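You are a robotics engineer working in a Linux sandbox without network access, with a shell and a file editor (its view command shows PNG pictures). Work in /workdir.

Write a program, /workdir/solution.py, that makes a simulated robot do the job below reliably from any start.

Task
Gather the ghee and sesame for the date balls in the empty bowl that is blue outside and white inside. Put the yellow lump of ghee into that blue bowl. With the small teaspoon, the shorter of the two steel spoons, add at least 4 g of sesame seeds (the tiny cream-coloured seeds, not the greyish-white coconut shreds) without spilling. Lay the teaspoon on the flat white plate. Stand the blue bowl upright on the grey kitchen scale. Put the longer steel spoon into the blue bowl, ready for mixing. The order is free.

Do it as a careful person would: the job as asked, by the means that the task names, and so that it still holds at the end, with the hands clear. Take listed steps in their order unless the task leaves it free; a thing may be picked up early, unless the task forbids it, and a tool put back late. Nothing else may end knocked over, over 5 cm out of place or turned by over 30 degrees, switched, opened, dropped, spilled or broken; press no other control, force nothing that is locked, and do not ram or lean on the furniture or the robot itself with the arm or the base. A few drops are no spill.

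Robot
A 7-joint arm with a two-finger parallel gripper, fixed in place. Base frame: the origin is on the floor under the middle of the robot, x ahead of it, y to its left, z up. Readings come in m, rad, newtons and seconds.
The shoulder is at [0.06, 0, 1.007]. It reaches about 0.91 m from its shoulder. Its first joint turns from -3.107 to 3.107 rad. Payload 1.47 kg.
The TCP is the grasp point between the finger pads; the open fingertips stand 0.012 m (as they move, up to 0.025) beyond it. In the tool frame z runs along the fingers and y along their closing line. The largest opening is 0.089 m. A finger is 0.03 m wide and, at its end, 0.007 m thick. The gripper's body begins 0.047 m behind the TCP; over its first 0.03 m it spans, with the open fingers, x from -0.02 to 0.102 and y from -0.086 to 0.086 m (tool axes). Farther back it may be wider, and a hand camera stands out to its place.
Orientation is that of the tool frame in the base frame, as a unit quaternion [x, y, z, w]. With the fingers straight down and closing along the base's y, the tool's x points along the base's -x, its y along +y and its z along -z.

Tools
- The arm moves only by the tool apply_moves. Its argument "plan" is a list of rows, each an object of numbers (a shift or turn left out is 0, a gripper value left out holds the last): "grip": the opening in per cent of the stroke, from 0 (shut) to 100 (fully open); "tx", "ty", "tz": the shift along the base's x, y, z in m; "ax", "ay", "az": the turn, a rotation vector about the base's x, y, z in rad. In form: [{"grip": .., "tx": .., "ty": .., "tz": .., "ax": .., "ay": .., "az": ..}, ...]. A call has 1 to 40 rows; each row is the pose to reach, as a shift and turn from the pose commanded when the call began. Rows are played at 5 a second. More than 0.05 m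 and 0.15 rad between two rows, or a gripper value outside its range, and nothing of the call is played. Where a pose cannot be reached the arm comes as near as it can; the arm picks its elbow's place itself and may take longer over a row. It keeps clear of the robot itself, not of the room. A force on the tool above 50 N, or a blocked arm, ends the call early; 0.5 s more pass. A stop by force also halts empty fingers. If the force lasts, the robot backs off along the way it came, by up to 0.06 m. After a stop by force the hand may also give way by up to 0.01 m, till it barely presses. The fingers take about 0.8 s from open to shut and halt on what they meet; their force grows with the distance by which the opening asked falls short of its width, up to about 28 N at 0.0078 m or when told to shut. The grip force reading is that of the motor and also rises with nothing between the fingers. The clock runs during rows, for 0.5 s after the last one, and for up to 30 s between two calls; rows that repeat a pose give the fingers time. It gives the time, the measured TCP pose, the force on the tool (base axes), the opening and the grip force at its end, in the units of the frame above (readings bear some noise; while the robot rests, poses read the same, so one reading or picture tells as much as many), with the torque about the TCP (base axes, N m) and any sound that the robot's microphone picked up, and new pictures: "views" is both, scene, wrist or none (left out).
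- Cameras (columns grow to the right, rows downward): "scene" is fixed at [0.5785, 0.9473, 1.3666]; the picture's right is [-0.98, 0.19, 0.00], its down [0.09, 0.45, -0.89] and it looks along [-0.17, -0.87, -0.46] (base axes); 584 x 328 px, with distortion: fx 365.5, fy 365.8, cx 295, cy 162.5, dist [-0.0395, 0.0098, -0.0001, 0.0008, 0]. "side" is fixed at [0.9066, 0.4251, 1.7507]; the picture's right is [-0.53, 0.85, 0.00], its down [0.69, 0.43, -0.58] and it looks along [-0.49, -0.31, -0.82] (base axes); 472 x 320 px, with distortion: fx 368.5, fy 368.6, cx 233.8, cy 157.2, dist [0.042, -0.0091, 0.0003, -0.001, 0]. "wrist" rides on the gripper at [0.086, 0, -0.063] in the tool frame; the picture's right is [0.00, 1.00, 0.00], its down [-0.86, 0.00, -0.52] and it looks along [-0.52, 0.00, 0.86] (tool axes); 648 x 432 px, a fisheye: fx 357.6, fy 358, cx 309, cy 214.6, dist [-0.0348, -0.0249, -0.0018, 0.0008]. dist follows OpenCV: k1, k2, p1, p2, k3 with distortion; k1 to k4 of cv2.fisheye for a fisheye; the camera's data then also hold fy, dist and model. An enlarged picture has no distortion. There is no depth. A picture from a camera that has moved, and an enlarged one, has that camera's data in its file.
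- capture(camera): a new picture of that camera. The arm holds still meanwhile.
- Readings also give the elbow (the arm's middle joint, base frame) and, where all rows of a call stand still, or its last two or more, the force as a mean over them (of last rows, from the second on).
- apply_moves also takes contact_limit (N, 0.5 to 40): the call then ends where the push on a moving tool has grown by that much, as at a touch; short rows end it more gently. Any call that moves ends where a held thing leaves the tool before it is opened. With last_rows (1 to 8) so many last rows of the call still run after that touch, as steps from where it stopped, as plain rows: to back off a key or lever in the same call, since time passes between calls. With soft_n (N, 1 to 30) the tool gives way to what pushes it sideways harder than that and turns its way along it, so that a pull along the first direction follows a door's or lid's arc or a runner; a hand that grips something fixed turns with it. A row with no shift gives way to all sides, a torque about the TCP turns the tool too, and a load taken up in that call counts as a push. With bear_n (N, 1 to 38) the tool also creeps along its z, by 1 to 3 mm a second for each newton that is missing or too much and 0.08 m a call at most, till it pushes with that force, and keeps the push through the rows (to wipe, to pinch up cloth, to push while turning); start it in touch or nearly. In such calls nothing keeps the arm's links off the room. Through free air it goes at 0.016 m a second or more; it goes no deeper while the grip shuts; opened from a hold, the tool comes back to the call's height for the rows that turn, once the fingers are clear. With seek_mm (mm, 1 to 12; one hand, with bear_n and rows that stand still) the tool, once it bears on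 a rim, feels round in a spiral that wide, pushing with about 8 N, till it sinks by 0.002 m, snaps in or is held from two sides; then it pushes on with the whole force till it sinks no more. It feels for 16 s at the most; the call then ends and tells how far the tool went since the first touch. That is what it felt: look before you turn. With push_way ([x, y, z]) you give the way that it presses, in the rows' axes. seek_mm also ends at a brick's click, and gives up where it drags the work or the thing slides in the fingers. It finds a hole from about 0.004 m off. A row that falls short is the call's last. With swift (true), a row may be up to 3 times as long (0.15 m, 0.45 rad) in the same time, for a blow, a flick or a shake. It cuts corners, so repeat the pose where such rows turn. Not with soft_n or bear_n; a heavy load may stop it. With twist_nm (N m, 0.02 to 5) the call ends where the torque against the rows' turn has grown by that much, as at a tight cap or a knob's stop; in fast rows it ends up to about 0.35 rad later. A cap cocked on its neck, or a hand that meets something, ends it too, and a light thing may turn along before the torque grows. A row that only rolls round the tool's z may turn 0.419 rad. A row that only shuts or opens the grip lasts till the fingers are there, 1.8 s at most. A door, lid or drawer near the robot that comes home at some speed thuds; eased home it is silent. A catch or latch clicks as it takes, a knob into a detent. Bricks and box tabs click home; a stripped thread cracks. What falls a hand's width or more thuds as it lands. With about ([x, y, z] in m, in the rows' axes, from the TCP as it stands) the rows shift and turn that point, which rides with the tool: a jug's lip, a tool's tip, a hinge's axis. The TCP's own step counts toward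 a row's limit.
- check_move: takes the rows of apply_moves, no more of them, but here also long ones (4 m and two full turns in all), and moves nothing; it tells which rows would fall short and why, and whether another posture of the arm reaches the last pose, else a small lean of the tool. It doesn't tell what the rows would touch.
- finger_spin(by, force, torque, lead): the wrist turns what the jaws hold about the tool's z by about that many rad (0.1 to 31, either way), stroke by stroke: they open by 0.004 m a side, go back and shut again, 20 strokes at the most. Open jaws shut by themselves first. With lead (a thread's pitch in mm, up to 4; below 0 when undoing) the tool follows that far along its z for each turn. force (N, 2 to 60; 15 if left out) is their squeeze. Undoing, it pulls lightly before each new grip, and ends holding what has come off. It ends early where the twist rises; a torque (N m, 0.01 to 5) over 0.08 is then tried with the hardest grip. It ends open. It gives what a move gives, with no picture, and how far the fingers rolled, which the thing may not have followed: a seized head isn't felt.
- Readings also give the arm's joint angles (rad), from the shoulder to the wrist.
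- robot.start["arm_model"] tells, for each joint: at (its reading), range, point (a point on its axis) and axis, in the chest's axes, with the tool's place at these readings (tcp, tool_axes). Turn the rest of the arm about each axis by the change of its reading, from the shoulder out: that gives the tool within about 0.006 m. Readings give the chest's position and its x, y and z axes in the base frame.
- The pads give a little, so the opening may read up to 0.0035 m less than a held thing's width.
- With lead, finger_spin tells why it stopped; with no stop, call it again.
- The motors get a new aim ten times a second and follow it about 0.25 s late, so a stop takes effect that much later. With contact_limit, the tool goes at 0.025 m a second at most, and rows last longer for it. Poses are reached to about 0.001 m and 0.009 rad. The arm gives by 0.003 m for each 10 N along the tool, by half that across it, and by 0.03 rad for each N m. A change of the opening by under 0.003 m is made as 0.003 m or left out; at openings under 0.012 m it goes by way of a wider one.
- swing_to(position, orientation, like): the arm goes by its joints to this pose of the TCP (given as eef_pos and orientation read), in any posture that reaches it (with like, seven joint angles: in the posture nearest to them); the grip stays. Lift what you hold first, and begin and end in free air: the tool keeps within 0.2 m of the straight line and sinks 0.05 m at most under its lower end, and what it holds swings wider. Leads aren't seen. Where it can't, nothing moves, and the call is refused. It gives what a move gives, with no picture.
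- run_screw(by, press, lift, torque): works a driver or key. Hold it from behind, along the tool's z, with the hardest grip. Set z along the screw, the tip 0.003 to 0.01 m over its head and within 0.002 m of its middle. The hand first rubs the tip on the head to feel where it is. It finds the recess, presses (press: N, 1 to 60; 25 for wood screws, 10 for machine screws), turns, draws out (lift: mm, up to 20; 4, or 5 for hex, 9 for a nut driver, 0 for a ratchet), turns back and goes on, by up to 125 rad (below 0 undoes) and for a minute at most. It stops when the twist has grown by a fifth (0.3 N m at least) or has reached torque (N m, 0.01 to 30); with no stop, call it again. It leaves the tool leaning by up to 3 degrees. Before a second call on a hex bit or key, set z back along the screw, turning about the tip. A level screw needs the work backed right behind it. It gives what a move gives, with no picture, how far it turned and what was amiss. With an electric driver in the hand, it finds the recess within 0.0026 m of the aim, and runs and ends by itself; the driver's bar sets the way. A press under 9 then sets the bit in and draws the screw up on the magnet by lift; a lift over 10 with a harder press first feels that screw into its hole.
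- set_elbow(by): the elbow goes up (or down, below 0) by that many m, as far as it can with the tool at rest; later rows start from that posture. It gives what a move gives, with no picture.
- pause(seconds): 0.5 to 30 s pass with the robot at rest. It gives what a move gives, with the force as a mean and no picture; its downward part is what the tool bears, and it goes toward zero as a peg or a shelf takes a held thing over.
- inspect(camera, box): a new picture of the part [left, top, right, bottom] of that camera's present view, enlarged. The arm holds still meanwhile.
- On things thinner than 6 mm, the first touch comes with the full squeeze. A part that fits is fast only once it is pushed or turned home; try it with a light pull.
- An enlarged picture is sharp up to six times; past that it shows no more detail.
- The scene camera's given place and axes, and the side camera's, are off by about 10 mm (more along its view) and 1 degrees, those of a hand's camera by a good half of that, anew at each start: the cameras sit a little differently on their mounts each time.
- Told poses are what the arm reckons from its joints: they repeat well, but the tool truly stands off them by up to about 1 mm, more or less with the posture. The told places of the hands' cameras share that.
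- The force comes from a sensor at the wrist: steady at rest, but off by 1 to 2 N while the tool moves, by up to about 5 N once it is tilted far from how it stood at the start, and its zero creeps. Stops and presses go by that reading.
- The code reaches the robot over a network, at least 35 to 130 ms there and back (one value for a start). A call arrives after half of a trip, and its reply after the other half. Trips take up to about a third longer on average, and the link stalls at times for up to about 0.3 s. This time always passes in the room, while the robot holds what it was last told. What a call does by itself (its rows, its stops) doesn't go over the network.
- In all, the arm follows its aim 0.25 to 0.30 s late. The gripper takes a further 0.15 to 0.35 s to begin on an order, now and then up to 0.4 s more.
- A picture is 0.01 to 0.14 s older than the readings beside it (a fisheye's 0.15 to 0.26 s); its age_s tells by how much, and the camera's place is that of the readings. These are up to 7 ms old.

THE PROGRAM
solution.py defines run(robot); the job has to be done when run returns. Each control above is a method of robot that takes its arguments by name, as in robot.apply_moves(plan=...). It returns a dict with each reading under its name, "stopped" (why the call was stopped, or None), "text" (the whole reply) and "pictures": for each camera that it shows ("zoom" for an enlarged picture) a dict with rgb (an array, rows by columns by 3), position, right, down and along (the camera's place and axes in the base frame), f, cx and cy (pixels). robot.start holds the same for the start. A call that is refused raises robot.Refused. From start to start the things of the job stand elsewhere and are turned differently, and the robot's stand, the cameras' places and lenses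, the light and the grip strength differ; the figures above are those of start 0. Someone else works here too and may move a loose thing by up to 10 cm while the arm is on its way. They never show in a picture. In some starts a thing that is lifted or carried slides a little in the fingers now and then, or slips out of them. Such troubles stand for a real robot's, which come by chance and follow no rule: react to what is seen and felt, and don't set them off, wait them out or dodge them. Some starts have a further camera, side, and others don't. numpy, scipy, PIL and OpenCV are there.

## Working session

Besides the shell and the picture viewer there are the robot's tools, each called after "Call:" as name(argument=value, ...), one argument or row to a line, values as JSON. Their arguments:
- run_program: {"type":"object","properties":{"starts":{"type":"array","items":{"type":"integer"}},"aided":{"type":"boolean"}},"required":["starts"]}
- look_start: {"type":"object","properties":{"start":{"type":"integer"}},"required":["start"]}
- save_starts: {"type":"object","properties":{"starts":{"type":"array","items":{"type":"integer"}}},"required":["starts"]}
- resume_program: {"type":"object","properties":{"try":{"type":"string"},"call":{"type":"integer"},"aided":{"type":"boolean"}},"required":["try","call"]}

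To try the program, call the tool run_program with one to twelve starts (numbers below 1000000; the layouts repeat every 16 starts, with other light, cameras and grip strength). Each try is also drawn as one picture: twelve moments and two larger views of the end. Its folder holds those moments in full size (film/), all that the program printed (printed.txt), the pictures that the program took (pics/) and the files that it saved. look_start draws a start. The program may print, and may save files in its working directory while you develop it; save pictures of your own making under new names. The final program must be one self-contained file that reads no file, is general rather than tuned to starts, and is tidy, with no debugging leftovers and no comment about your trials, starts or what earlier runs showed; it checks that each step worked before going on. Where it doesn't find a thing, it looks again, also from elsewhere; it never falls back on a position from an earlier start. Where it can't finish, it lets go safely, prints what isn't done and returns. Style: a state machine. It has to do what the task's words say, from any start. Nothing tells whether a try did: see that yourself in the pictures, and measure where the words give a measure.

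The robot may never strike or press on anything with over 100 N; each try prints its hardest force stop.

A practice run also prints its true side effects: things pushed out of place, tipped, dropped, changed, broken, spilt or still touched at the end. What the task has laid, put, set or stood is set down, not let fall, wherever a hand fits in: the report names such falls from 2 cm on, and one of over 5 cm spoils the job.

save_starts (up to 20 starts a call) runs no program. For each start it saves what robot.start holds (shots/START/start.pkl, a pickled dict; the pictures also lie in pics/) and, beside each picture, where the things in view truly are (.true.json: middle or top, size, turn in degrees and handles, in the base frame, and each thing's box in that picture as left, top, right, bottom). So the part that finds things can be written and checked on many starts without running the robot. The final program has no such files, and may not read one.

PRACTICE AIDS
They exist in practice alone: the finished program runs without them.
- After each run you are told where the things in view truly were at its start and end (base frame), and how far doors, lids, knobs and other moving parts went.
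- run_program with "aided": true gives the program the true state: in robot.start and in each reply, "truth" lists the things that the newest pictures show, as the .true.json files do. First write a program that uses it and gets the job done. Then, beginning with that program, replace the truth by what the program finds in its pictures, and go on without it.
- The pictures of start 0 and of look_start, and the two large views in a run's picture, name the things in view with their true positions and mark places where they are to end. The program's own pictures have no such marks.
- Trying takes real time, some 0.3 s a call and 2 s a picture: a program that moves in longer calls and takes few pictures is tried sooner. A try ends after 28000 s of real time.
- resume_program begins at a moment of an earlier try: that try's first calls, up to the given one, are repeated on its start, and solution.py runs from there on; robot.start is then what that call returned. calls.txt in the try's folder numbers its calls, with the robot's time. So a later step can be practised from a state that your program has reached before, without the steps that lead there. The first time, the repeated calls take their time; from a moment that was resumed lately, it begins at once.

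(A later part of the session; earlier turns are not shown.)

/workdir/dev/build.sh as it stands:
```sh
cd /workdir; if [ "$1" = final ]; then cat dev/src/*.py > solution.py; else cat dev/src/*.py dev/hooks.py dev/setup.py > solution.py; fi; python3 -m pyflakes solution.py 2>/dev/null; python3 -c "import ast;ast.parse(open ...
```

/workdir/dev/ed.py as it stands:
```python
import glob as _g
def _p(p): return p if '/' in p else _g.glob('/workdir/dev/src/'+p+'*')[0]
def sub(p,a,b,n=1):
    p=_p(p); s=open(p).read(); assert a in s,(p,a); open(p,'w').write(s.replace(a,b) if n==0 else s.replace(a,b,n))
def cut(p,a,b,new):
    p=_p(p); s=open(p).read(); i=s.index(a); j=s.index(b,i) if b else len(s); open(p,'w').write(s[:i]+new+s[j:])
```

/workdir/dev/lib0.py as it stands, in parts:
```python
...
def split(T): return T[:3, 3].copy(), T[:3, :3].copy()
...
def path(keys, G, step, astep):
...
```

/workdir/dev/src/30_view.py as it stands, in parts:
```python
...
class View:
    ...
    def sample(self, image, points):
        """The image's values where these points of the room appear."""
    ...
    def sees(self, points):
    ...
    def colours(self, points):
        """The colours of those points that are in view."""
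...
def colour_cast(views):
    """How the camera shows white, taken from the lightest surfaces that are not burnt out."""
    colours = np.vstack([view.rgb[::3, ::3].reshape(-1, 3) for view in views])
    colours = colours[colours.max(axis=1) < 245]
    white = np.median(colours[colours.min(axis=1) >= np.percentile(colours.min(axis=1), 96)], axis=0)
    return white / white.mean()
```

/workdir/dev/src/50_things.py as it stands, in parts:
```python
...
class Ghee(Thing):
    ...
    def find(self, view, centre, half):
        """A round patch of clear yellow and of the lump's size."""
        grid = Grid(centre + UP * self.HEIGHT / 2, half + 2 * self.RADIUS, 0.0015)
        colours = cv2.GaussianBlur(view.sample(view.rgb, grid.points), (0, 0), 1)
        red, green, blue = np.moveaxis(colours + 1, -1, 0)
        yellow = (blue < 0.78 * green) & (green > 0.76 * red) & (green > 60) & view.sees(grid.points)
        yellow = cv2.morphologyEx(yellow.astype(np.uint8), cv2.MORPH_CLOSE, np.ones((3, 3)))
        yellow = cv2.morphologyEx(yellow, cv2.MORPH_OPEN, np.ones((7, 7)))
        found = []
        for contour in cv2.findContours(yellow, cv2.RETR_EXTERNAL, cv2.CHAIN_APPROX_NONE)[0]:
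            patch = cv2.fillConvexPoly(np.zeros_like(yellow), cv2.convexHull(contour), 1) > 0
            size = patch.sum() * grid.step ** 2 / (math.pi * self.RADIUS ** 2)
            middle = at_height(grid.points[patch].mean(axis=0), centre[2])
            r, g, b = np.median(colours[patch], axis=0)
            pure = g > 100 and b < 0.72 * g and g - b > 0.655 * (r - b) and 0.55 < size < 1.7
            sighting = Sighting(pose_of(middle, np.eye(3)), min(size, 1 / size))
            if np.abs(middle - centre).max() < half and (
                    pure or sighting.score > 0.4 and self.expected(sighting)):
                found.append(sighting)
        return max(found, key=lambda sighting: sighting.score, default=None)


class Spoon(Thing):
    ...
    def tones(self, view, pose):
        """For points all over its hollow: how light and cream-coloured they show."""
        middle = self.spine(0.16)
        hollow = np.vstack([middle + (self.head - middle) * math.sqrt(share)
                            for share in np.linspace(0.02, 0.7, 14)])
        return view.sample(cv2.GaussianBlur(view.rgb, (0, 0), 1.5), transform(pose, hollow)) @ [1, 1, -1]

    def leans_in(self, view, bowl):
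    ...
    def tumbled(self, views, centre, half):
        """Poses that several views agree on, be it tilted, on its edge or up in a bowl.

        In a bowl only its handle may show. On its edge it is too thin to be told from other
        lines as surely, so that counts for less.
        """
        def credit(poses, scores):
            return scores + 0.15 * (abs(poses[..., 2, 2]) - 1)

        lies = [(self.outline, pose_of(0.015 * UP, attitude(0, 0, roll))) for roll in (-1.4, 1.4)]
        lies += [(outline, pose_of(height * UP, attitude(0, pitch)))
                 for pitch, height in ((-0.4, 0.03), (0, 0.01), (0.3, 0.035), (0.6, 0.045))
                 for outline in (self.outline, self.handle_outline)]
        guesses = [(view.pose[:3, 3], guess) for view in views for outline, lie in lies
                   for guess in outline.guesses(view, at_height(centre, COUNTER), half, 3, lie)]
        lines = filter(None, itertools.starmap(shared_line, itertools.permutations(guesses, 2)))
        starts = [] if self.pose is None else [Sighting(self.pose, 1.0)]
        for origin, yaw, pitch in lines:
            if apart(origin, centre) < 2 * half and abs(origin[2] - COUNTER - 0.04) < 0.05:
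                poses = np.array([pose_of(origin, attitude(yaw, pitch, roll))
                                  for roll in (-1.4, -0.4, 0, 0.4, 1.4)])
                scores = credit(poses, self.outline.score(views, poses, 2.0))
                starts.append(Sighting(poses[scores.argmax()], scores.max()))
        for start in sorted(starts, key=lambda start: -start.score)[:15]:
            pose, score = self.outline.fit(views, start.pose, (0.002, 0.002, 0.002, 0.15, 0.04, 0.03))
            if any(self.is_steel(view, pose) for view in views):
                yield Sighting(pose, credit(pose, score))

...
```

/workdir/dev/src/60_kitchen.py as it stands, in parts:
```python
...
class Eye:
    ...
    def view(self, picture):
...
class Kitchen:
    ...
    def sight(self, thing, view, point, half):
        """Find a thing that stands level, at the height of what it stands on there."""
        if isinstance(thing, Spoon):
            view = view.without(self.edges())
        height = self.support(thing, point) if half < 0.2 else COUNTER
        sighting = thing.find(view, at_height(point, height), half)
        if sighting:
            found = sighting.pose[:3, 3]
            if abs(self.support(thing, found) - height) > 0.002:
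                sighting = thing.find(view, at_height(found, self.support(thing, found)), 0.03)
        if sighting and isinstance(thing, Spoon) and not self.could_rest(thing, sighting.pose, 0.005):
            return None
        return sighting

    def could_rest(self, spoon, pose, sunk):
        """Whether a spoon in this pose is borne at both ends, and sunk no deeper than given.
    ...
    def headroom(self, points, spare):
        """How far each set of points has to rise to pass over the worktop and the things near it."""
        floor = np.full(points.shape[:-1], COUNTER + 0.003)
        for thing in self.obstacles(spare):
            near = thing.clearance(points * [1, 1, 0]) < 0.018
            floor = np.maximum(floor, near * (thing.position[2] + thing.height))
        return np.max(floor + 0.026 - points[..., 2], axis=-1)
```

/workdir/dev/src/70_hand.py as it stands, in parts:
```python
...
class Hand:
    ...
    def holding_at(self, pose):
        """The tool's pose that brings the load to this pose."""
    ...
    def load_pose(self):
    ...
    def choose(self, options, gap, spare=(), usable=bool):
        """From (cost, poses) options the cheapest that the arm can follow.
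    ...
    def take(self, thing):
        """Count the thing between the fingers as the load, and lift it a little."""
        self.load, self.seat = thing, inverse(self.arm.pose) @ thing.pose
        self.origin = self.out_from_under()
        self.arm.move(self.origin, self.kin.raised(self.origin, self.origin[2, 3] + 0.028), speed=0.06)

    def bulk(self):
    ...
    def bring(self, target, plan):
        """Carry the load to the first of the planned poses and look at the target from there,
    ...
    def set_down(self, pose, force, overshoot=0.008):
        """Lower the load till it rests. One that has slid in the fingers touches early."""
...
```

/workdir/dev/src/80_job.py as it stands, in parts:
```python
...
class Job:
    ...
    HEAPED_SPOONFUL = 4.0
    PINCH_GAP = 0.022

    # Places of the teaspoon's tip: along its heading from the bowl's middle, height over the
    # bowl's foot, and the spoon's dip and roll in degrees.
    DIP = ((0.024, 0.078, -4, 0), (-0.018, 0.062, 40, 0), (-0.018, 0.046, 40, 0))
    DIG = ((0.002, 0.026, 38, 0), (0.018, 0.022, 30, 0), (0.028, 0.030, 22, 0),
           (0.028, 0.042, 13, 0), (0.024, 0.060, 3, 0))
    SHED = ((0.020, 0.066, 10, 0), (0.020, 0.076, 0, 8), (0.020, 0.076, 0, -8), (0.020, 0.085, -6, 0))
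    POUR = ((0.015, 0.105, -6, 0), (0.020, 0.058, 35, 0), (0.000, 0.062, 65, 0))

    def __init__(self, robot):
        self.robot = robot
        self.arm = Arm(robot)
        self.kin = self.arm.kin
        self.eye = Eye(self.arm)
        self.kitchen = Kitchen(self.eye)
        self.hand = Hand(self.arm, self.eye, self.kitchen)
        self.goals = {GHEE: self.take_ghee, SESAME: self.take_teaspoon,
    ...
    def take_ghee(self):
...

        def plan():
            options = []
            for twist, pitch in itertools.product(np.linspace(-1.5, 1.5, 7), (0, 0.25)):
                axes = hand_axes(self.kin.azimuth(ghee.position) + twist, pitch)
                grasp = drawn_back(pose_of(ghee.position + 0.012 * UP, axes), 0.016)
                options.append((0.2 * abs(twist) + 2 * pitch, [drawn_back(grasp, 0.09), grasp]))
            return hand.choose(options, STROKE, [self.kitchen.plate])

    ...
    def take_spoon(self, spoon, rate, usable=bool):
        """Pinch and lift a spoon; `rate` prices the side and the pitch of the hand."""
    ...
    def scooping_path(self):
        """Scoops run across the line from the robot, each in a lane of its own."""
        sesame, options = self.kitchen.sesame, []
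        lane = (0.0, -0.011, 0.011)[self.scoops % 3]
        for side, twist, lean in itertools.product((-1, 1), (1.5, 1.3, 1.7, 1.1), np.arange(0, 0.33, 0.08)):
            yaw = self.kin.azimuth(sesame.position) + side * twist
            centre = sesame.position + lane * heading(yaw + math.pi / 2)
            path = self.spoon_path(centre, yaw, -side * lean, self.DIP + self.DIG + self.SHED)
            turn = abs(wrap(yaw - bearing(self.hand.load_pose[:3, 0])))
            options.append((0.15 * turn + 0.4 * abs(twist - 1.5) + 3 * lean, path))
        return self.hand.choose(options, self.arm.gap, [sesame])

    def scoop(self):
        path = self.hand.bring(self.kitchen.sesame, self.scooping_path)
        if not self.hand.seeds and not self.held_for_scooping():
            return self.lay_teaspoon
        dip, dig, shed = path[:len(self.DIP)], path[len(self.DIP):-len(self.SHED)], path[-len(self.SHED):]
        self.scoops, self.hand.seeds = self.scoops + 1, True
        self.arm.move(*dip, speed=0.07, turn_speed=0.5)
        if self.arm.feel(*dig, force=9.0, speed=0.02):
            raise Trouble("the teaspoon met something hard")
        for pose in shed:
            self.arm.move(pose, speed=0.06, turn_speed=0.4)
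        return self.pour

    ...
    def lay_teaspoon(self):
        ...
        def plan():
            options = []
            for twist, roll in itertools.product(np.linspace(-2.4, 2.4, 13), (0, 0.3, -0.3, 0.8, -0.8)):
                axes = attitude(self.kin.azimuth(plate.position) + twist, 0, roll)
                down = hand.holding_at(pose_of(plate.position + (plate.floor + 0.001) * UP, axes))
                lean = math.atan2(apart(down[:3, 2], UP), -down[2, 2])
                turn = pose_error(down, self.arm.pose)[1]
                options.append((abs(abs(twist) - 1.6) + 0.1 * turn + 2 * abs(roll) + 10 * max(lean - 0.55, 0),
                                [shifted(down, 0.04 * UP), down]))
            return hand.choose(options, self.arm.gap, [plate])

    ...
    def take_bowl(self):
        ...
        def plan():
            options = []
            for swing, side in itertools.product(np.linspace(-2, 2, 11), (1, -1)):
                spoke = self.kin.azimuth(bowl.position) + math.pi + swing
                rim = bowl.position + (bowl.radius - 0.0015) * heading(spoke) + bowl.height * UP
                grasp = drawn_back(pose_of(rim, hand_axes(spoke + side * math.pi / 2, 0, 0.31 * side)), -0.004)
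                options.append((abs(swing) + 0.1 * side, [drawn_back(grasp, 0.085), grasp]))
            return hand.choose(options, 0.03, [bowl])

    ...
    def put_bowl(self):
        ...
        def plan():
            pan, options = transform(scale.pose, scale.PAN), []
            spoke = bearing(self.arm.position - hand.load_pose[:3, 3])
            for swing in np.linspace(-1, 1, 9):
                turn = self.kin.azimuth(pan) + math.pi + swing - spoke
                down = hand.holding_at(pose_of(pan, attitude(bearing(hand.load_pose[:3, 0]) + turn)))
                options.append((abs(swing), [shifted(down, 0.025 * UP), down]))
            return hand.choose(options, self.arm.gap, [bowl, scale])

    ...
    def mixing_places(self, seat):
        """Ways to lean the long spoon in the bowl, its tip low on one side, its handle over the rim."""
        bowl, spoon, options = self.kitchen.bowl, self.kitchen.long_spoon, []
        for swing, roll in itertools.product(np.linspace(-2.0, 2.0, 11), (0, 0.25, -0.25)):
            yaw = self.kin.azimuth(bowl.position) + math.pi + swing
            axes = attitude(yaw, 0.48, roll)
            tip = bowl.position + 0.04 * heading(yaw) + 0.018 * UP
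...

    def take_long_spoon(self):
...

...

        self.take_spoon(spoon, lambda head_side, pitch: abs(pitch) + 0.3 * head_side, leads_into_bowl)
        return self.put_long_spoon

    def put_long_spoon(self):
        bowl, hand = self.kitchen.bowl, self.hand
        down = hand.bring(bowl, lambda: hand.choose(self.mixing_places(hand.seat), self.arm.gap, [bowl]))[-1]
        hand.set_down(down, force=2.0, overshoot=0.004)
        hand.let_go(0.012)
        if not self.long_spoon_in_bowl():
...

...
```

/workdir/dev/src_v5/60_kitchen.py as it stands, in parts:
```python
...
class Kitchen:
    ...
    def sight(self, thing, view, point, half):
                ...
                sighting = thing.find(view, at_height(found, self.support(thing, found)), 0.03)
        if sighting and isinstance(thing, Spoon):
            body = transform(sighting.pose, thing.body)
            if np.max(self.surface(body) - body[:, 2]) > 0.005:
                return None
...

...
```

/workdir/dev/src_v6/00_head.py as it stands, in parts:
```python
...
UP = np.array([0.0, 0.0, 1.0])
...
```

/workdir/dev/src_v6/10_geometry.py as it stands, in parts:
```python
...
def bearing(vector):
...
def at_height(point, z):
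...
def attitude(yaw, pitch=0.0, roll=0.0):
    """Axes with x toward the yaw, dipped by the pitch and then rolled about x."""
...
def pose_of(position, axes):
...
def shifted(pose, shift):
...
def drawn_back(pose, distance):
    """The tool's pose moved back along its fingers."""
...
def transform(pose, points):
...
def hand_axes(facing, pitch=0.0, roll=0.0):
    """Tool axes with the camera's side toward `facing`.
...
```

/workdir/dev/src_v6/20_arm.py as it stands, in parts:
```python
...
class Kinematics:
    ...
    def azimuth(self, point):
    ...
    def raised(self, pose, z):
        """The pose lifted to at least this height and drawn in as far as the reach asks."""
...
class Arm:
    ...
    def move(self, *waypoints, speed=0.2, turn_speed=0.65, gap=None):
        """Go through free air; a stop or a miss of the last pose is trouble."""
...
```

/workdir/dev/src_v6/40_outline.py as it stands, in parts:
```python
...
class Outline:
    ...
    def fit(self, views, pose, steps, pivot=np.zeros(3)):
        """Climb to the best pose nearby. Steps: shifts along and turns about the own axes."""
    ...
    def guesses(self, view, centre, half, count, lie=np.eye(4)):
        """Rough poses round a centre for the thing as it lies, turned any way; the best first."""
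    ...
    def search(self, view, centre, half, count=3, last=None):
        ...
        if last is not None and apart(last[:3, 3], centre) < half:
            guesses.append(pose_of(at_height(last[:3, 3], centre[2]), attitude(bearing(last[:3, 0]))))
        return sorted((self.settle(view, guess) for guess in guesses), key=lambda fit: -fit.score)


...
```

```bash
cd /workdir; python - <<'EOF'
exec(open('dev/ed.py').read())
sub('30','''    white = np.median(colours[colours.min(axis=1) >= np.percentile(colours.min(axis=1), 96)], axis=0)
''','''    lightness = colours.min(axis=1)
    white = np.median(colours[lightness >= np.percentile(lightness, 96)], axis=0)
''')
sub('40','''            guesses.append(pose_of(at_height(last[:3, 3], centre[2]), attitude(bearing(last[:3, 0]))))
''','''            place = at_height(last[:3, 3], centre[2])
            guesses.append(pose_of(place, attitude(bearing(last[:3, 0]))))
''')
sub('50','''        yellow = (blue < 0.78 * green) & (green > 0.76 * red) & (green > 60) & view.sees(grid.points)
''','''        yellow = (blue < 0.78 * green) & (green > 0.76 * red) & (green > 60)
        yellow &= view.sees(grid.points)
''')
sub('50','''        return view.sample(cv2.GaussianBlur(view.rgb, (0, 0), 1.5), transform(pose, hollow)) @ [1, 1, -1]
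''','''        smooth = cv2.GaussianBlur(view.rgb, (0, 0), 1.5)
        return view.sample(smooth, transform(pose, hollow)) @ [1, 1, -1]
''')
sub('50','''        for start in sorted(starts, key=lambda start: -start.score)[:15]:
            pose, score = self.outline.fit(views, start.pose, (0.002, 0.002, 0.002, 0.15, 0.04, 0.03))
''','''        for start, _ in sorted(starts, key=lambda start: -start.score)[:15]:
            pose, score = self.outline.fit(views, start, (0.002, 0.002, 0.002, 0.15, 0.04, 0.03))
''')
sub('60','''        if sighting and isinstance(thing, Spoon) and not self.could_rest(thing, sighting.pose, 0.005):
            return None
''','''        if sighting and isinstance(thing, Spoon):
            return sighting if self.could_rest(thing, sighting.pose, 0.005) else None
''')
sub('60','How far each set of points has to rise to pass over the worktop and the things near it.','How far each set of points has to rise to pass over what lies under or near it.')
sub('70','''        self.arm.move(self.origin, self.kin.raised(self.origin, self.origin[2, 3] + 0.028), speed=0.06)
''','''        lifted = self.kin.raised(self.origin, self.origin[2, 3] + 0.028)
        self.arm.move(self.origin, lifted, speed=0.06)
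''')
sub('80','''    SHED = ((0.020, 0.066, 10, 0), (0.020, 0.076, 0, 8), (0.020, 0.076, 0, -8), (0.020, 0.085, -6, 0))
''','''    SHED = ((0.020, 0.066, 10, 0), (0.020, 0.076, 0, 8), (0.020, 0.076, 0, -8),
            (0.020, 0.085, -6, 0))
''')
sub('80','''        for side, twist, lean in itertools.product((-1, 1), (1.5, 1.3, 1.7, 1.1), np.arange(0, 0.33, 0.08)):
''','''        for side, twist, lean in itertools.product(
                (-1, 1), (1.5, 1.3, 1.7, 1.1), np.arange(0, 0.33, 0.08)):
''')
sub('80','''        dip, dig, shed = path[:len(self.DIP)], path[len(self.DIP):-len(self.SHED)], path[-len(self.SHED):]
''','''        dip, dig, shed = np.split(np.array(path), [len(self.DIP), -len(self.SHED)])
''')
sub('80','''            for twist, roll in itertools.product(np.linspace(-2.4, 2.4, 13), (0, 0.3, -0.3, 0.8, -0.8)):
''','''            for twist, roll in itertools.product(
                    np.linspace(-2.4, 2.4, 13), (0, 0.3, -0.3, 0.8, -0.8)):
''')
sub('80','''                options.append((abs(abs(twist) - 1.6) + 0.1 * turn + 2 * abs(roll) + 10 * max(lean - 0.55, 0),
                                [shifted(down, 0.04 * UP), down]))
''','''                cost = abs(abs(twist) - 1.6) + 0.1 * turn + 2 * abs(roll) + 10 * max(lean - 0.55, 0)
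                options.append((cost, [shifted(down, 0.04 * UP), down]))
''')
sub('80','''                grasp = drawn_back(pose_of(rim, hand_axes(spoke + side * math.pi / 2, 0, 0.31 * side)), -0.004)
''','''                along_wall = hand_axes(spoke + side * math.pi / 2, 0, 0.31 * side)
                grasp = drawn_back(pose_of(rim, along_wall), -0.004)
''')
sub('80','''                turn = self.kin.azimuth(pan) + math.pi + swing - spoke
                down = hand.holding_at(pose_of(pan, attitude(bearing(hand.load_pose[:3, 0]) + turn)))
''','''                turn = self.kin.azimuth(pan) + math.pi + swing - spoke
                upright = attitude(bearing(hand.load_pose[:3, 0]) + turn)
                down = hand.holding_at(pose_of(pan, upright))
''')
sub('80','Ways to lean the long spoon in the bowl, its tip low on one side, its handle over the rim.','Ways to lean the long spoon in the bowl: tip low on one side, handle over the rim.')
sub('80','''        self.take_spoon(spoon, lambda head_side, pitch: abs(pitch) + 0.3 * head_side, leads_into_bowl)
''','''        self.take_spoon(spoon, lambda head_side, pitch: abs(pitch) + 0.3 * head_side,
                        leads_into_bowl)
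''')
sub('80','''        down = hand.bring(bowl, lambda: hand.choose(self.mixing_places(hand.seat), self.arm.gap, [bowl]))[-1]
        hand.set_down(down, force=2.0, overshoot=0.004)
''','''
        def plan():
            return hand.choose(self.mixing_places(hand.seat), self.arm.gap, [bowl])

        hand.set_down(hand.bring(bowl, plan)[-1], force=2.0, overshoot=0.004)
''')
EOF
bash dev/build.sh final; awk 'length>100{print FILENAME":"FNR": "$0}' dev/src/*.py; python -c "
import numpy as np; print([a.shape for a in np.split(np.zeros((12,4,4)),[3,-4])])"; python dev/t_all.py 0 5 9 | cut -c1-150; cat dev/build_drop.sh; bash dev/build.sh
```

```text
[(3, 4, 4), (5, 4, 4), (4, 4, 4)]
0 ghee n20 hi10 max0.094 cl0.021 ok1 0.1s | 0.1s | teas n18 hi0 max0.048 cl0.019 ok1 0.1s | teas n22 hi12 max0.079 cl0.012 ok1 0.1s sc1 | blue n20 hi0
5 ghee n19 hi8 max0.094 cl0.021 ok1 0.1s | 0.1s | teas n14 hi0 max0.048 cl0.022 ok1 0.1s | teas n27 hi20 max0.078 cl0.012 ok1 0.1s sc1 | blue n22 hi0 
9 ghee n20 hi9 max0.094 cl0.021 ok1 0.1s | 0.1s | teas n16 hi0 max0.048 cl0.023 ok1 0.1s | teas n21 hi12 max0.078 cl0.012 ok1 0.1s sc1 | blue n23 hi0 
cd /workdir; cat dev/src/*.py dev/hooks.py dev/setup.py dev/setup_drop.py > solution.py; echo "SEED = ${1:-0}; MOST = {'teaspoon': ${2:-2}, 'long spoon': ${3:-1}, 'ghee': ${4:-1}, 'blue bowl': ${5:-0}}; CHANCE = {'teaspoon': 0.25, 'long spoon': 0.6, 'ghee': 0.4, 'blue bowl': 0.5}" >> solution.py
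```

Call:
run_program(
  starts=[205,203,125,126,127,128],
  aided=true,
)

```text
start 205: the program ran to its end; ended at 413 s after 196 calls; force stops 0; side effects: none; picture: runs/035_start205/film.png
truly, at the start (base frame, m): ghee lump middle [0.319, 0.318, 0.919]; cereal bowl middle [0.431, 0.082, 0.934], turned 142.0 degrees; teaspoon middle [0.535, 0.461, 0.907], turned -124.0 degrees; sesame bowl middle [0.688, 0.213, 0.925], turned -45.0 degrees; side plate middle [0.318, 0.318, 0.91], turned -45.0 degrees; kitchen scale pan top [0.425, 0.597, 0.918], turned -41.0 degrees; spoon middle [0.674, -0.129, 0.909], turned 144.0 degrees; kitchen scale tare button middle [0.399, 0.483, 0.919], slid to -0.0 (shut 0.0, open 0.002); kitchen scale middle [0.413, 0.584, 0.909], turned -41.0 degrees; walnut piece middle [0.575, 0.319, 0.932], turned -19.0 degrees; walnut piece middle [0.579, 0.303, 0.929], turned -42.0 degrees
truly, at the end (base frame, m): ghee lump middle [0.432, 0.61, 0.939]; cereal bowl middle [0.422, 0.597, 0.952], turned -171.0 degrees; teaspoon middle [0.318, 0.317, 0.913], turned 143.0 degrees; sesame bowl middle [0.688, 0.213, 0.925], turned -45.0 degrees; side plate middle [0.318, 0.318, 0.91], turned -45.0 degrees; kitchen scale pan top [0.425, 0.597, 0.918], turned -41.0 degrees; spoon middle [0.443, 0.634, 0.975], turned -122.0 degrees; kitchen scale middle [0.413, 0.584, 0.909], turned -41.0 degrees; kitchen scale tare button middle [0.399, 0.483, 0.919], slid to -0.0 (shut 0.0, open 0.002); grinder lid middle [0.657, 0.785, 1.093], turned -45.0 degrees; pulse key middle [0.594, 0.722, 0.931], slid to -0.0 (shut 0.0, open 0.002); grinder jug middle [0.673, 0.77, 1.029], turned -45.0 degrees; pistachio bowl middle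 [0.631, 0.413, 0.925], turned -45.0 degrees; walnut piece middle [0.575, 0.319, 0.932], turned -19.0 degrees; walnut piece middle [0.614, 0.34, 0.931], turned -45.0 degrees; walnut piece middle [0.603, 0.328, 0.927], turned -46.0 degrees
truly, parts that move: kitchen scale tare button slides from 0 (shut) to 2 (open) mm: -0 at the start, -0 to -0 on the way, -0 at the end; pulse key slides from 0 (shut) to 2 (open) mm: -0 at the start, -0 to -0 on the way, -0 at the end
Trouble in lay_teaspoon: stopped in row 6: the held thing left the tool; the commanded pose is now the measured one
The job is done.
tries [1, 3, 1, 1] scoops 3 seeds 7.5 [0.7, 0.83, 0.83] t 413.5

start 203: the program ran to its end; ended at 339 s after 157 calls; force stops 0; side effects: none; picture: runs/035_start203/film.png
truly, at the start (base frame, m): ghee lump middle [0.284, 0.354, 0.919]; cereal bowl middle [0.511, 0.125, 0.934], turned 140.0 degrees; teaspoon middle [0.449, 0.499, 0.907], turned 49.0 degrees; sesame bowl middle [0.653, 0.249, 0.925], turned -45.0 degrees; side plate middle [0.283, 0.354, 0.91], turned -45.0 degrees; kitchen scale pan top [0.39, 0.632, 0.918], turned -41.0 degrees; spoon middle [0.67, 0.007, 0.909], turned 149.0 degrees; kitchen scale tare button middle [0.363, 0.518, 0.919], slid to -0.0 (shut 0.0, open 0.002); kitchen scale middle [0.378, 0.619, 0.909], turned -41.0 degrees; walnut piece middle [0.539, 0.354, 0.932], turned -19.0 degrees; walnut piece middle [0.544, 0.338, 0.929], turned -42.0 degrees; walnut piece middle [0.557, 0.353, 0.927], turned -20.0 degrees; walnut half middle [0.561, 0.325, 0.933], turned -46.0 degrees; walnut half middle [0.562, 0.307, 0.93], turned -54.0 degrees
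truly, at the end (base frame, m): ghee lump middle [0.402, 0.644, 0.94]; cereal bowl middle [0.391, 0.631, 0.952], turned -172.0 degrees; teaspoon middle [0.283, 0.353, 0.913], turned 149.0 degrees; sesame bowl middle [0.653, 0.249, 0.925], turned -45.0 degrees; side plate middle [0.283, 0.354, 0.91], turned -45.0 degrees; kitchen scale pan top [0.39, 0.632, 0.918], turned -41.0 degrees; spoon middle [0.411, 0.669, 0.975], turned -118.0 degrees; kitchen scale middle [0.378, 0.619, 0.909], turned -41.0 degrees; kitchen scale tare button middle [0.363, 0.518, 0.919], slid to -0.0 (shut 0.0, open 0.002); grinder lid middle [0.622, 0.821, 1.093], turned -45.0 degrees; pulse key middle [0.559, 0.758, 0.931], slid to -0.0 (shut 0.0, open 0.002); grinder jug middle [0.637, 0.805, 1.029], turned -45.0 degrees; pistachio bowl middle [0.596, 0.449, 0.925], turned -45.0 degrees; walnut piece middle [0.539, 0.354, 0.932], turned -19.0 degrees; walnut piece middle [0.579, 0.375, 0.931], turned -45.0 degrees; walnut piece middle [0.568, 0.363, 0.927], turned -46.0 degrees
truly, parts that move: kitchen scale tare button slides from 0 (shut) to 2 (open) mm: -0 at the start, -0 to -0 on the way, -0 at the end; pulse key slides from 0 (shut) to 2 (open) mm: -0 at the start, -0 to -0 on the way, -0 at the end
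The job is done.
tries [1, 1, 1, 1] scoops 3 seeds 7.8 [0.9, 0.75, 0.76] t 339.1

start 125: the program ran to its end; ended at 377 s after 172 calls; force stops 0; side effects: none; picture: runs/035_start125/film.png
truly, at the start (base frame, m): ghee lump middle [0.319, 0.318, 0.919]; cereal bowl middle [0.431, 0.082, 0.934], turned 142.0 degrees; teaspoon middle [0.535, 0.461, 0.907], turned -124.0 degrees; sesame bowl middle [0.688, 0.213, 0.925], turned -45.0 degrees; side plate middle [0.318, 0.318, 0.91], turned -45.0 degrees; kitchen scale pan top [0.425, 0.597, 0.918], turned -41.0 degrees; spoon middle [0.674, -0.129, 0.909], turned 144.0 degrees; walnut half middle [0.597, 0.271, 0.93], turned -54.0 degrees; walnut half middle [0.596, 0.29, 0.933], turned -46.0 degrees; walnut piece middle [0.579, 0.303, 0.929], turned -42.0 degrees; walnut half middle [0.62, 0.281, 0.932], turned -54.0 degrees; walnut piece middle [0.575, 0.319, 0.932], turned -19.0 degrees; walnut bowl middle [0.611, 0.3, 0.925], turned -45.0 degrees; walnut piece middle [0.646, 0.28, 0.935], turned -64.0 degrees; walnut piece middle [0.592, 0.318, 0.927], turned -20.0 degrees; walnut piece middle [0.613, 0.305, 0.929], turned -52.0 degrees
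truly, at the end (base frame, m): ghee lump middle [0.439, 0.608, 0.94]; cereal bowl middle [0.427, 0.597, 0.952], turned -172.0 degrees; teaspoon middle [0.318, 0.319, 0.913], turned -40.0 degrees; sesame bowl middle [0.688, 0.213, 0.925], turned -45.0 degrees; side plate middle [0.318, 0.318, 0.91], turned -45.0 degrees; kitchen scale pan top [0.425, 0.597, 0.918], turned -41.0 degrees; spoon middle [0.45, 0.633, 0.975], turned -122.0 degrees; kitchen scale middle [0.413, 0.584, 0.909], turned -41.0 degrees; kitchen scale tare button middle [0.399, 0.483, 0.919], slid to -0.0 (shut 0.0, open 0.002); grinder lid middle [0.657, 0.785, 1.093], turned -45.0 degrees; pulse key middle [0.594, 0.722, 0.931], slid to -0.0 (shut 0.0, open 0.002); grinder jug middle [0.673, 0.77, 1.029], turned -45.0 degrees; pistachio bowl middle [0.631, 0.413, 0.925], turned -45.0 degrees; walnut piece middle [0.575, 0.319, 0.932], turned -19.0 degrees; walnut piece middle [0.614, 0.34, 0.931], turned -45.0 degrees; walnut piece middle [0.603, 0.328, 0.927], turned -46.0 degrees
truly, parts that move: kitchen scale tare button slides from 0 (shut) to 2 (open) mm: -0 at the start, -0 to -0 on the way, -0 at the end; pulse key slides from 0 (shut) to 2 (open) mm: -0 at the start, -0 to -0 on the way, -0 at the end
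The job is done.
tries [1, 2, 1, 1] scoops 3 seeds 7.0 [0.74, 0.72, 0.83] t 376.6

start 126: the program ran to its end; ended at 332 s after 153 calls; force stops 0; side effects: none; picture: runs/035_start126/film.png
truly, at the start (base frame, m): ghee lump middle [0.248, 0.318, 0.919]; cereal bowl middle [0.383, 0.137, 0.934], turned -135.0 degrees; teaspoon middle [0.503, 0.493, 0.907], turned 46.0 degrees; sesame bowl middle [0.617, 0.213, 0.925], turned -45.0 degrees; side plate middle [0.247, 0.318, 0.91], turned -45.0 degrees; kitchen scale pan top [0.355, 0.597, 0.918], turned -41.0 degrees; spoon middle [0.595, -0.061, 0.909], turned 146.0 degrees; kitchen scale tare button middle [0.328, 0.483, 0.919], slid to -0.0 (shut 0.0, open 0.002); kitchen scale middle [0.343, 0.583, 0.909], turned -41.0 degrees; walnut piece middle [0.504, 0.319, 0.932], turned -19.0 degrees
truly, at the end (base frame, m): ghee lump middle [0.36, 0.613, 0.94]; cereal bowl middle [0.355, 0.597, 0.952], turned -72.0 degrees; teaspoon middle [0.247, 0.319, 0.913], turned 151.0 degrees; sesame bowl middle [0.617, 0.213, 0.925], turned -45.0 degrees; side plate middle [0.247, 0.318, 0.91], turned -45.0 degrees; kitchen scale pan top [0.355, 0.597, 0.918], turned -41.0 degrees; spoon middle [0.374, 0.634, 0.975], turned -116.0 degrees; kitchen scale middle [0.343, 0.583, 0.909], turned -41.0 degrees; kitchen scale tare button middle [0.328, 0.483, 0.919], slid to -0.0 (shut 0.0, open 0.002); grinder lid middle [0.587, 0.785, 1.093], turned -45.0 degrees; pulse key middle [0.524, 0.722, 0.931], slid to -0.0 (shut 0.0, open 0.002); grinder jug middle [0.602, 0.77, 1.029], turned -45.0 degrees; pistachio bowl middle [0.561, 0.413, 0.925], turned -45.0 degrees; walnut piece middle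 [0.504, 0.319, 0.932], turned -19.0 degrees; walnut piece middle [0.544, 0.34, 0.931], turned -45.0 degrees; walnut piece middle [0.532, 0.328, 0.927], turned -46.0 degrees
truly, parts that move: kitchen scale tare button slides from 0 (shut) to 2 (open) mm: -0 at the start, -0 to -0 on the way, -0 at the end; hob power key slides from 0 (shut) to 2 (open) mm: -0 at the start, -0 to -0 on the way, -0 at the end; pulse key slides from 0 (shut) to 2 (open) mm: -0 at the start, -0 to -0 on the way, -0 at the end
The job is done.
tries [1, 1, 1, 1] scoops 3 seeds 7.6 [0.91, 0.72, 0.75] t 331.7

start 127: the program ran to its end; ended at 395 s after 187 calls; force stops 0; side effects: none; picture: runs/035_start127/film.png
truly, at the start (base frame, m): ghee lump middle [0.249, 0.318, 0.919]; cereal bowl middle [0.406, 0.147, 0.934], turned 89.0 degrees; teaspoon middle [0.441, 0.473, 0.907], turned -120.0 degrees; sesame bowl middle [0.617, 0.213, 0.925], turned -45.0 degrees; side plate middle [0.247, 0.318, 0.91], turned -45.0 degrees; kitchen scale pan top [0.355, 0.597, 0.918], turned -41.0 degrees; spoon middle [0.567, 0.007, 0.909], turned 0.0 degrees; walnut piece middle [0.504, 0.319, 0.932], turned -19.0 degrees; walnut piece middle [0.508, 0.303, 0.929], turned -42.0 degrees; walnut half middle [0.526, 0.29, 0.933], turned -46.0 degrees; walnut half middle [0.527, 0.271, 0.93], turned -54.0 degrees; walnut piece middle [0.522, 0.317, 0.927], turned -20.0 degrees; kitchen scale tare button middle [0.328, 0.482, 0.919], slid to -0.0 (shut 0.0, open 0.002); walnut half middle [0.549, 0.28, 0.932], turned -54.0 degrees; walnut piece middle [0.542, 0.305, 0.929], turned -52.0 degrees; walnut piece middle [0.546, 0.262, 0.927], turned -21.0 degrees
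truly, at the end (base frame, m): ghee lump middle [0.368, 0.609, 0.94]; cereal bowl middle [0.356, 0.597, 0.952], turned 131.0 degrees; teaspoon middle [0.247, 0.319, 0.913], turned -32.0 degrees; sesame bowl middle [0.617, 0.213, 0.925], turned -45.0 degrees; side plate middle [0.247, 0.318, 0.91], turned -45.0 degrees; kitchen scale pan top [0.355, 0.597, 0.918], turned -41.0 degrees; spoon middle [0.388, 0.626, 0.975], turned -139.0 degrees; kitchen scale middle [0.343, 0.583, 0.909], turned -41.0 degrees; kitchen scale tare button middle [0.328, 0.482, 0.919], slid to -0.0 (shut 0.0, open 0.002); grinder lid middle [0.587, 0.785, 1.093], turned -45.0 degrees; pulse key middle [0.524, 0.722, 0.931], slid to -0.0 (shut 0.0, open 0.002); grinder jug middle [0.602, 0.77, 1.029], turned -45.0 degrees; pistachio bowl middle [0.561, 0.413, 0.925], turned -45.0 degrees; walnut piece middle [0.504, 0.319, 0.932], turned -19.0 degrees; walnut piece middle [0.544, 0.34, 0.931], turned -45.0 degrees; walnut piece middle [0.532, 0.327, 0.927], turned -46.0 degrees
truly, parts that move: kitchen scale tare button slides from 0 (shut) to 2 (open) mm: -0 at the start, -0 to -0 on the way, -0 at the end; pulse key slides from 0 (shut) to 2 (open) mm: -0 at the start, -0 to -0 on the way, -0 at the end
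Trouble in take_teaspoon: the fingers missed the teaspoon
The job is done.
tries [1, 3, 1, 1] scoops 3 seeds 8.3 [0.88, 0.75, 0.86] t 395.1

start 128: the program ran to its end; ended at 391 s after 198 calls; force stops 0; side effects: none; picture: runs/035_start128/film.png
truly, at the start (base frame, m): ghee lump middle [0.319, 0.248, 0.919]; cereal bowl middle [0.461, 0.067, 0.934], turned 84.0 degrees; teaspoon middle [0.549, 0.397, 0.907], turned -139.0 degrees; sesame bowl middle [0.688, 0.143, 0.925], turned -45.0 degrees; side plate middle [0.318, 0.248, 0.91], turned -45.0 degrees; kitchen scale pan top [0.425, 0.526, 0.918], turned -41.0 degrees; spoon middle [0.622, -0.14, 0.909], turned -145.0 degrees; walnut half middle [0.597, 0.201, 0.93], turned -54.0 degrees; walnut piece middle [0.579, 0.232, 0.929], turned -42.0 degrees; walnut half middle [0.596, 0.219, 0.933], turned -46.0 degrees; walnut piece middle [0.575, 0.248, 0.932], turned -19.0 degrees; walnut piece middle [0.617, 0.192, 0.927], turned -21.0 degrees; walnut half middle [0.62, 0.21, 0.932], turned -54.0 degrees; walnut piece middle [0.592, 0.247, 0.927], turned -20.0 degrees; walnut piece middle [0.613, 0.235, 0.929], turned -52.0 degrees; walnut bowl middle [0.611, 0.229, 0.925], turned -45.0 degrees
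truly, at the end (base frame, m): ghee lump middle [0.433, 0.536, 0.939]; cereal bowl middle [0.422, 0.524, 0.952], turned 128.0 degrees; teaspoon middle [0.318, 0.247, 0.913], turned 136.0 degrees; sesame bowl middle [0.688, 0.143, 0.925], turned -45.0 degrees; side plate middle [0.318, 0.248, 0.91], turned -45.0 degrees; kitchen scale pan top [0.425, 0.526, 0.918], turned -41.0 degrees; spoon middle [0.447, 0.56, 0.975], turned -125.0 degrees; kitchen scale middle [0.413, 0.513, 0.909], turned -41.0 degrees; kitchen scale tare button middle [0.399, 0.412, 0.919], slid to -0.0 (shut 0.0, open 0.002); grinder lid middle [0.657, 0.714, 1.093], turned -45.0 degrees; pulse key middle [0.594, 0.651, 0.931], slid to -0.0 (shut 0.0, open 0.002); grinder jug middle [0.673, 0.699, 1.029], turned -45.0 degrees; pistachio bowl middle [0.631, 0.343, 0.925], turned -45.0 degrees; walnut piece middle [0.575, 0.248, 0.932], turned -19.0 degrees; walnut piece middle [0.614, 0.269, 0.931], turned -45.0 degrees; walnut piece middle [0.603, 0.257, 0.927], turned -46.0 degrees
truly, parts that move: kitchen scale tare button slides from 0 (shut) to 2 (open) mm: -0 at the start, -0 to -0 on the way, -0 at the end; pulse key slides from 0 (shut) to 2 (open) mm: -0 at the start, -0 to -0 on the way, -0 at the end
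Trouble in take_teaspoon: the fingers missed the teaspoon
Trouble in put_long_spoon: stopped in row 6: the held thing left the tool; the commanded pose is now the measured one
The job is done.
tries [1, 3, 1, 2] scoops 2 seeds 6.1 [0.85, 0.9] t 391.1
```

```bash
cd /workdir; grep -B26 -A10 "TROUBLE stopped" runs/035_start205/log.txt | cut -c1-175; echo ------; grep -B16 -A9 "TROUBLE stopped" runs/035_start128/log.txt | cut -c1-175; grep "track" runs/035_start128/log.txt runs/035_start205/log.txt | cut -c1-130
```

```text
   pic 8 capture
   sight blue bowl (0.69, [0.432, 0.084, 0.9]) err [0.001, 0.002, 0.0] yaw 0/142.0 tilt 0/0
   apply_moves 8 t 79.3 p [0.448, 0.088, 0.971] F [-0.5, 0.5, -0.7] gap 0.0524 gf 1.5 q7 0.07 q3 -0.284 
   apply_moves 15 t 82.3 p [0.448, 0.088, 0.942] F [-0.7, -0.2, 0.9] gap 0.0524 gf 1.8 q7 0.054 q3 -0.293 stopped in row 12: the force on the tool changed by as much as was as
   apply_moves 2 t 83.8 p [0.448, 0.088, 0.943] F [-1.3, -0.1, 1.7] gap 0.068 gf 0.0 q7 0.054 q3 -0.291 
   apply_moves 7 t 85.8 p [0.448, 0.087, 1.002] F [0.0, 0.2, -0.3] gap 0.0684 gf 0.0 q7 0.061 q3 -0.272 
   apply_moves 5 t 87.4 p [0.447, 0.087, 1.09] F [-0.1, 0.1, -0.2] gap 0.0684 gf 0.1 q7 0.059 q3 -0.248 
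   swing_to 0 t 89.1 p [0.343, 0.064, 1.12] F [-0.2, 0.0, -0.1] gap 0.0684 gf 0.0 q7 0.002 q3 0.003 
   apply_moves 4 t 90.5 p [0.343, 0.064, 1.12] F [0.1, 0.0, -0.2] gap 0.0887 gf 0.0 q7 0.002 q3 0.003 
   pic 9 capture
   sight ghee (np.float64(0.85), [0.445, 0.085, 0.909]) err [-0.002, 0.001, 0.002] yaw 0/None tilt 0/None
   sight blue bowl (0.82, [0.432, 0.084, 0.9]) err [-0.0, 0.002, 0.0] yaw 0/143.0 tilt 0/0
take_teaspoon 90.5
   swing_to 0 t 94.4 p [0.533, 0.46, 1.091] F [0.1, 0.1, 0.0] gap 0.0887 gf 0.1 q7 -0.223 q3 0.028 
   apply_moves 6 t 97.0 p [0.532, 0.462, 1.002] F [0.2, 0.2, 0.0] gap 0.0887 gf 0.0 q7 -0.232 q3 0.037 
   pic 10 capture
   sight teaspoon (0.79, [0.535, 0.463, 0.9]) err [-0.0, 0.002, 0.0] yaw -124/-124.0 tilt 0/0
   apply_moves 2 t 99.6 p [0.532, 0.462, 1.003] F [-0.1, -0.1, -0.1] gap 0.0217 gf 0.0 q7 -0.232 q3 0.037 
   apply_moves 4 t 101.0 p [0.534, 0.463, 0.989] F [0.0, 0.2, 0.2] gap 0.0217 gf 0.1 q7 -0.225 q3 0.037 
   apply_moves 15 t 104.9 p [0.54, 0.471, 0.928] F [-0.3, 0.0, 0.6] gap 0.0217 gf 0.1 q7 -0.215 q3 0.04 stopped in row 15: the force on the tool changed by as much as was aske
   apply_moves 2 t 106.5 p [0.54, 0.471, 0.928] F [0.0, -0.1, 0.3] gap 0.0072 gf 25.5 q7 -0.209 q3 0.04 
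   apply_moves 6 t 108.3 p [0.54, 0.47, 0.956] F [0.2, 0.0, -0.3] gap 0.0072 gf 25.7 q7 -0.208 q3 0.042 
   pic 11 capture
   track True 0.72 moved [0.0, -0.001, 0.0] [-0.0, 0.058, 0.012] angles [3.118, 0.1, 0.002] err [0.0, 0.002, -0.0] yaw -123/-124.0 tilt 3/2
lay_teaspoon 108.3
   apply_moves 20 t 111.1 p [0.498, 0.398, 0.961] F [0.0, 0.0, -0.1] gap 0.0 gf 20.8 q7 -0.668 q3 0.122 stopped in row 6: the held thing left the tool; the commanded pose is n
TROUBLE stopped in row 6: the held thing left the tool; the commanded pose is now the measured one
recover 111.1
   apply_moves 2 t 112.7 p [0.498, 0.398, 0.961] F [-0.3, 0.1, -0.2] gap 0.0199 gf 0.0 q7 -0.667 q3 0.12 
   apply_moves 7 t 114.7 p [0.497, 0.392, 1.01] F [0.3, 0.1, -0.1] gap 0.0199 gf 0.1 q7 -0.668 q3 0.124 
   apply_moves 5 t 116.4 p [0.496, 0.391, 1.09] F [0.2, -0.2, -0.1] gap 0.0199 gf 0.0 q7 -0.651 q3 0.133 
   swing_to 0 t 118.0 p [0.465, 0.362, 1.11] F [0.2, 0.1, -0.4] gap 0.0199 gf 0.1 q7 -0.002 q3 0.023 
   apply_moves 4 t 119.4 p [0.466, 0.363, 1.111] F [0.0, -0.1, 0.0] gap 0.0887 gf 0.1 q7 -0.005 q3 0.024 
   pic 12 capture
   sight teaspoon (0.76, [0.515, 0.452, 0.9]) err [-0.002, 0.002, 0.0] yaw -118/-116.0 tilt 0/18
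take_teaspoon 119.4
   swing_to 0 t 122.3 p [0.515, 0.45, 1.09] F [-0.5, -0.4, -0.2] gap 0.0887 gf 0.1 q7 -0.332 q3 0.002 
------
   pic 29 capture
   sight ghee (np.float64(0.77), [0.426, 0.532, 0.927]) err [-0.006, -0.003, 0.002] yaw 0/None tilt 0/None
take_long_spoon 293.1
   swing_to 0 t 296.5 p [0.62, -0.138, 1.09] F [0.0, 0.1, 0.6] gap 0.0888 gf 0.0 q7 -0.862 q3 0.005 
   apply_moves 6 t 299.1 p [0.62, -0.141, 1.01] F [0.2, -0.1, 0.4] gap 0.0888 gf 0.1 q7 -0.866 q3 0.003 
   pic 30 capture
   sight long spoon (0.7, [0.622, -0.14, 0.9]) err [-0.0, -0.0, 0.0] yaw -145/-145.0 tilt 0/0
   apply_moves 2 t 301.9 p [0.62, -0.141, 1.01] F [0.2, -0.1, 0.4] gap 0.0216 gf 0.1 q7 -0.866 q3 0.003 
   apply_moves 4 t 303.2 p [0.622, -0.141, 0.995] F [0.4, 0.1, 0.5] gap 0.0216 gf 0.0 q7 -0.848 q3 0.002 
   apply_moves 16 t 307.0 p [0.621, -0.14, 0.929] F [0.2, 0.0, 0.5] gap 0.0216 gf 0.1 q7 -0.848 q3 0.002 
   apply_moves 2 t 308.4 p [0.621, -0.14, 0.929] F [0.4, 0.0, 0.5] gap 0.0081 gf 27.5 q7 -0.848 q3 0.002 
   apply_moves 6 t 310.1 p [0.622, -0.14, 0.958] F [0.2, 0.1, -0.1] gap 0.0081 gf 28.0 q7 -0.848 q3 0.002 
   pic 31 capture
   track True 0.79 moved [-0.0, -0.001, -0.0] [-0.0, 0.001, 0.0] angles [3.139, -0.003, 0.002] err [-0.0, 0.0, 0.0] yaw -145/-145.0 tilt 0/0
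put_long_spoon 310.1
   apply_moves 36 t 312.8 p [0.569, -0.061, 0.958] F [0.2, 0.5, 0.6] gap 0.0 gf 22.5 q7 -0.763 q3 0.052 stopped in row 6: the held thing left the tool; the commanded pose is n
TROUBLE stopped in row 6: the held thing left the tool; the commanded pose is now the measured one
recover 312.8
   apply_moves 2 t 314.1 p [0.569, -0.061, 0.958] F [0.2, 0.3, 0.5] gap 0.0199 gf 0.0 q7 -0.763 q3 0.052 
   apply_moves 7 t 316.1 p [0.569, -0.061, 1.009] F [0.1, 0.2, 0.3] gap 0.0199 gf 0.0 q7 -0.764 q3 0.051 
   apply_moves 5 t 317.7 p [0.569, -0.061, 1.09] F [0.4, 0.2, 0.3] gap 0.0199 gf 0.1 q7 -0.766 q3 0.051 
   swing_to 0 t 319.3 p [0.528, -0.057, 1.11] F [0.0, -0.1, 0.1] gap 0.0199 gf 0.0 q7 0.0 q3 0.0 
   apply_moves 4 t 321.7 p [0.528, -0.057, 1.111] F [0.2, 0.4, 0.3] gap 0.0888 gf 0.1 q7 -0.007 q3 -0.002 
   pic 32 capture
   sight long spoon (0.77, [0.606, -0.099, 0.9]) err [0.001, 0.001, 0.0] yaw -135/-136.0 tilt 0/0
take_long_spoon 321.7
runs/035_start128/log.txt:   track True 0.75 moved [-0.0, 0.001, 0.0] [-0.0, -0.03, 0.001] angles [3.139, 0.174, 0.001] err [-0.0,
runs/035_start128/log.txt:   track True 0.67 moved [-0.001, 0.001, -0.0] [-0.001, -0.063, -0.029] angles [-3.115, 0.238, -0.001] e
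runs/035_start128/log.txt:   track True 0.75 moved [-0.0, -0.0, 0.002] [0.0, -0.01, -0.002] angles [0.004, 0.138, 0.0] err [-0.0, 
runs/035_start128/log.txt:   track True 0.59 moved [-0.001, 0.001, -0.0] [0.0, 0.005, -0.005] angles [0.009, 0.143, 0.0] err [-0.0
runs/035_start128/log.txt:   track True 0.67 moved [-0.001, 0.0, 0.0] [-0.0, 0.02, 0.001] angles [0.008, 0.163, 0.0] err [-0.001, 
runs/035_start128/log.txt:   track True 0.51 moved [-0.001, 0.0, -0.001] [-0.0, 0.05, -0.002] angles [0.009, 0.213, -0.0] err [-0.
runs/035_start128/log.txt:   track True 0.58 moved [-0.001, 0.001, -0.002] [0.0, 0.043, -0.008] angles [0.017, 0.256, -0.001] err 
runs/035_start128/log.txt:   track True 0.73 moved [0.0, -0.0, 0.0] [-0.0, 0.038, 0.009] angles [0.008, 0.295, -0.001] err [-0.001
runs/035_start128/log.txt:   track True 0.79 moved [-0.0, -0.001, -0.0] [-0.0, 0.001, 0.0] angles [3.139, -0.003, 0.002] err [-0.0
runs/035_start128/log.txt:   track True 0.76 moved [-0.0, -0.0, 0.0] [-0.0, 0.028, -0.004] angles [-3.135, -0.031, -0.001] err [-0
runs/035_start128/log.txt:   track True 0.74 moved [-0.001, -0.0, -0.0] [-0.0, -0.004, 0.005] angles [-3.14, -0.027, -0.001] err [
runs/035_start205/log.txt:   track True 0.72 moved [0.0, -0.001, 0.0] [-0.0, 0.058, 0.012] angles [3.118, 0.1, 0.002] err [0.0, 0.
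runs/035_start205/log.txt:   track True 0.74 moved [0.0, -0.0, 0.0] [-0.001, 0.074, 0.015] angles [3.124, 0.077, -0.004] err [0.0,
runs/035_start205/log.txt:   track True 0.78 moved [0.0, 0.0, -0.004] [0.001, -0.035, -0.015] angles [3.139, 0.112, -0.003] err [-
runs/035_start205/log.txt:   track True 0.64 moved [-0.0, 0.0, -0.001] [0.001, -0.088, -0.015] angles [0.013, 0.068, -0.0] err [-0
runs/035_start205/log.txt:   track True 0.52 moved [0.0, -0.001, 0.0] [-0.0, 0.016, 0.01] angles [0.003, 0.084, -0.001] err [-0.00
runs/035_start205/log.txt:   track True 0.58 moved [-0.0, 0.001, 0.0] [0.0, 0.057, 0.003] angles [0.0, 0.141, -0.001] err [-0.002,
runs/035_start205/log.txt:   track True 0.53 moved [0.001, -0.001, 0.001] [0.0, -0.022, 0.015] angles [-0.015, 0.119, -0.001] err 
runs/035_start205/log.txt:   track True 0.57 moved [-0.001, -0.0, -0.0] [-0.0, 0.047, -0.003] angles [-0.012, 0.166, -0.0] err [-0
runs/035_start205/log.txt:   track True 0.44 moved [0.0, 0.0, -0.001] [-0.0, 0.012, -0.0] angles [-0.012, 0.178, -0.0] err [-0.001
runs/035_start205/log.txt:   track True 0.55 moved [0.001, 0.0, -0.001] [0.0, -0.013, -0.017] angles [0.005, 0.165, -0.0] err [-0.
runs/035_start205/log.txt:   track True 0.71 moved [0.001, 0.001, -0.001] [-0.0, -0.005, 0.0] angles [0.005, 0.16, -0.0] err [-0.0
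runs/035_start205/log.txt:   track True 0.79 moved [-0.002, 0.0, -0.003] [0.0, 0.047, 0.0] angles [3.138, -0.05, 0.001] err [0.002
runs/035_start205/log.txt:   track True 0.75 moved [-0.0, -0.001, 0.0] [-0.0, 0.026, 0.005] angles [3.133, -0.076, 0.001] err [0.0
```

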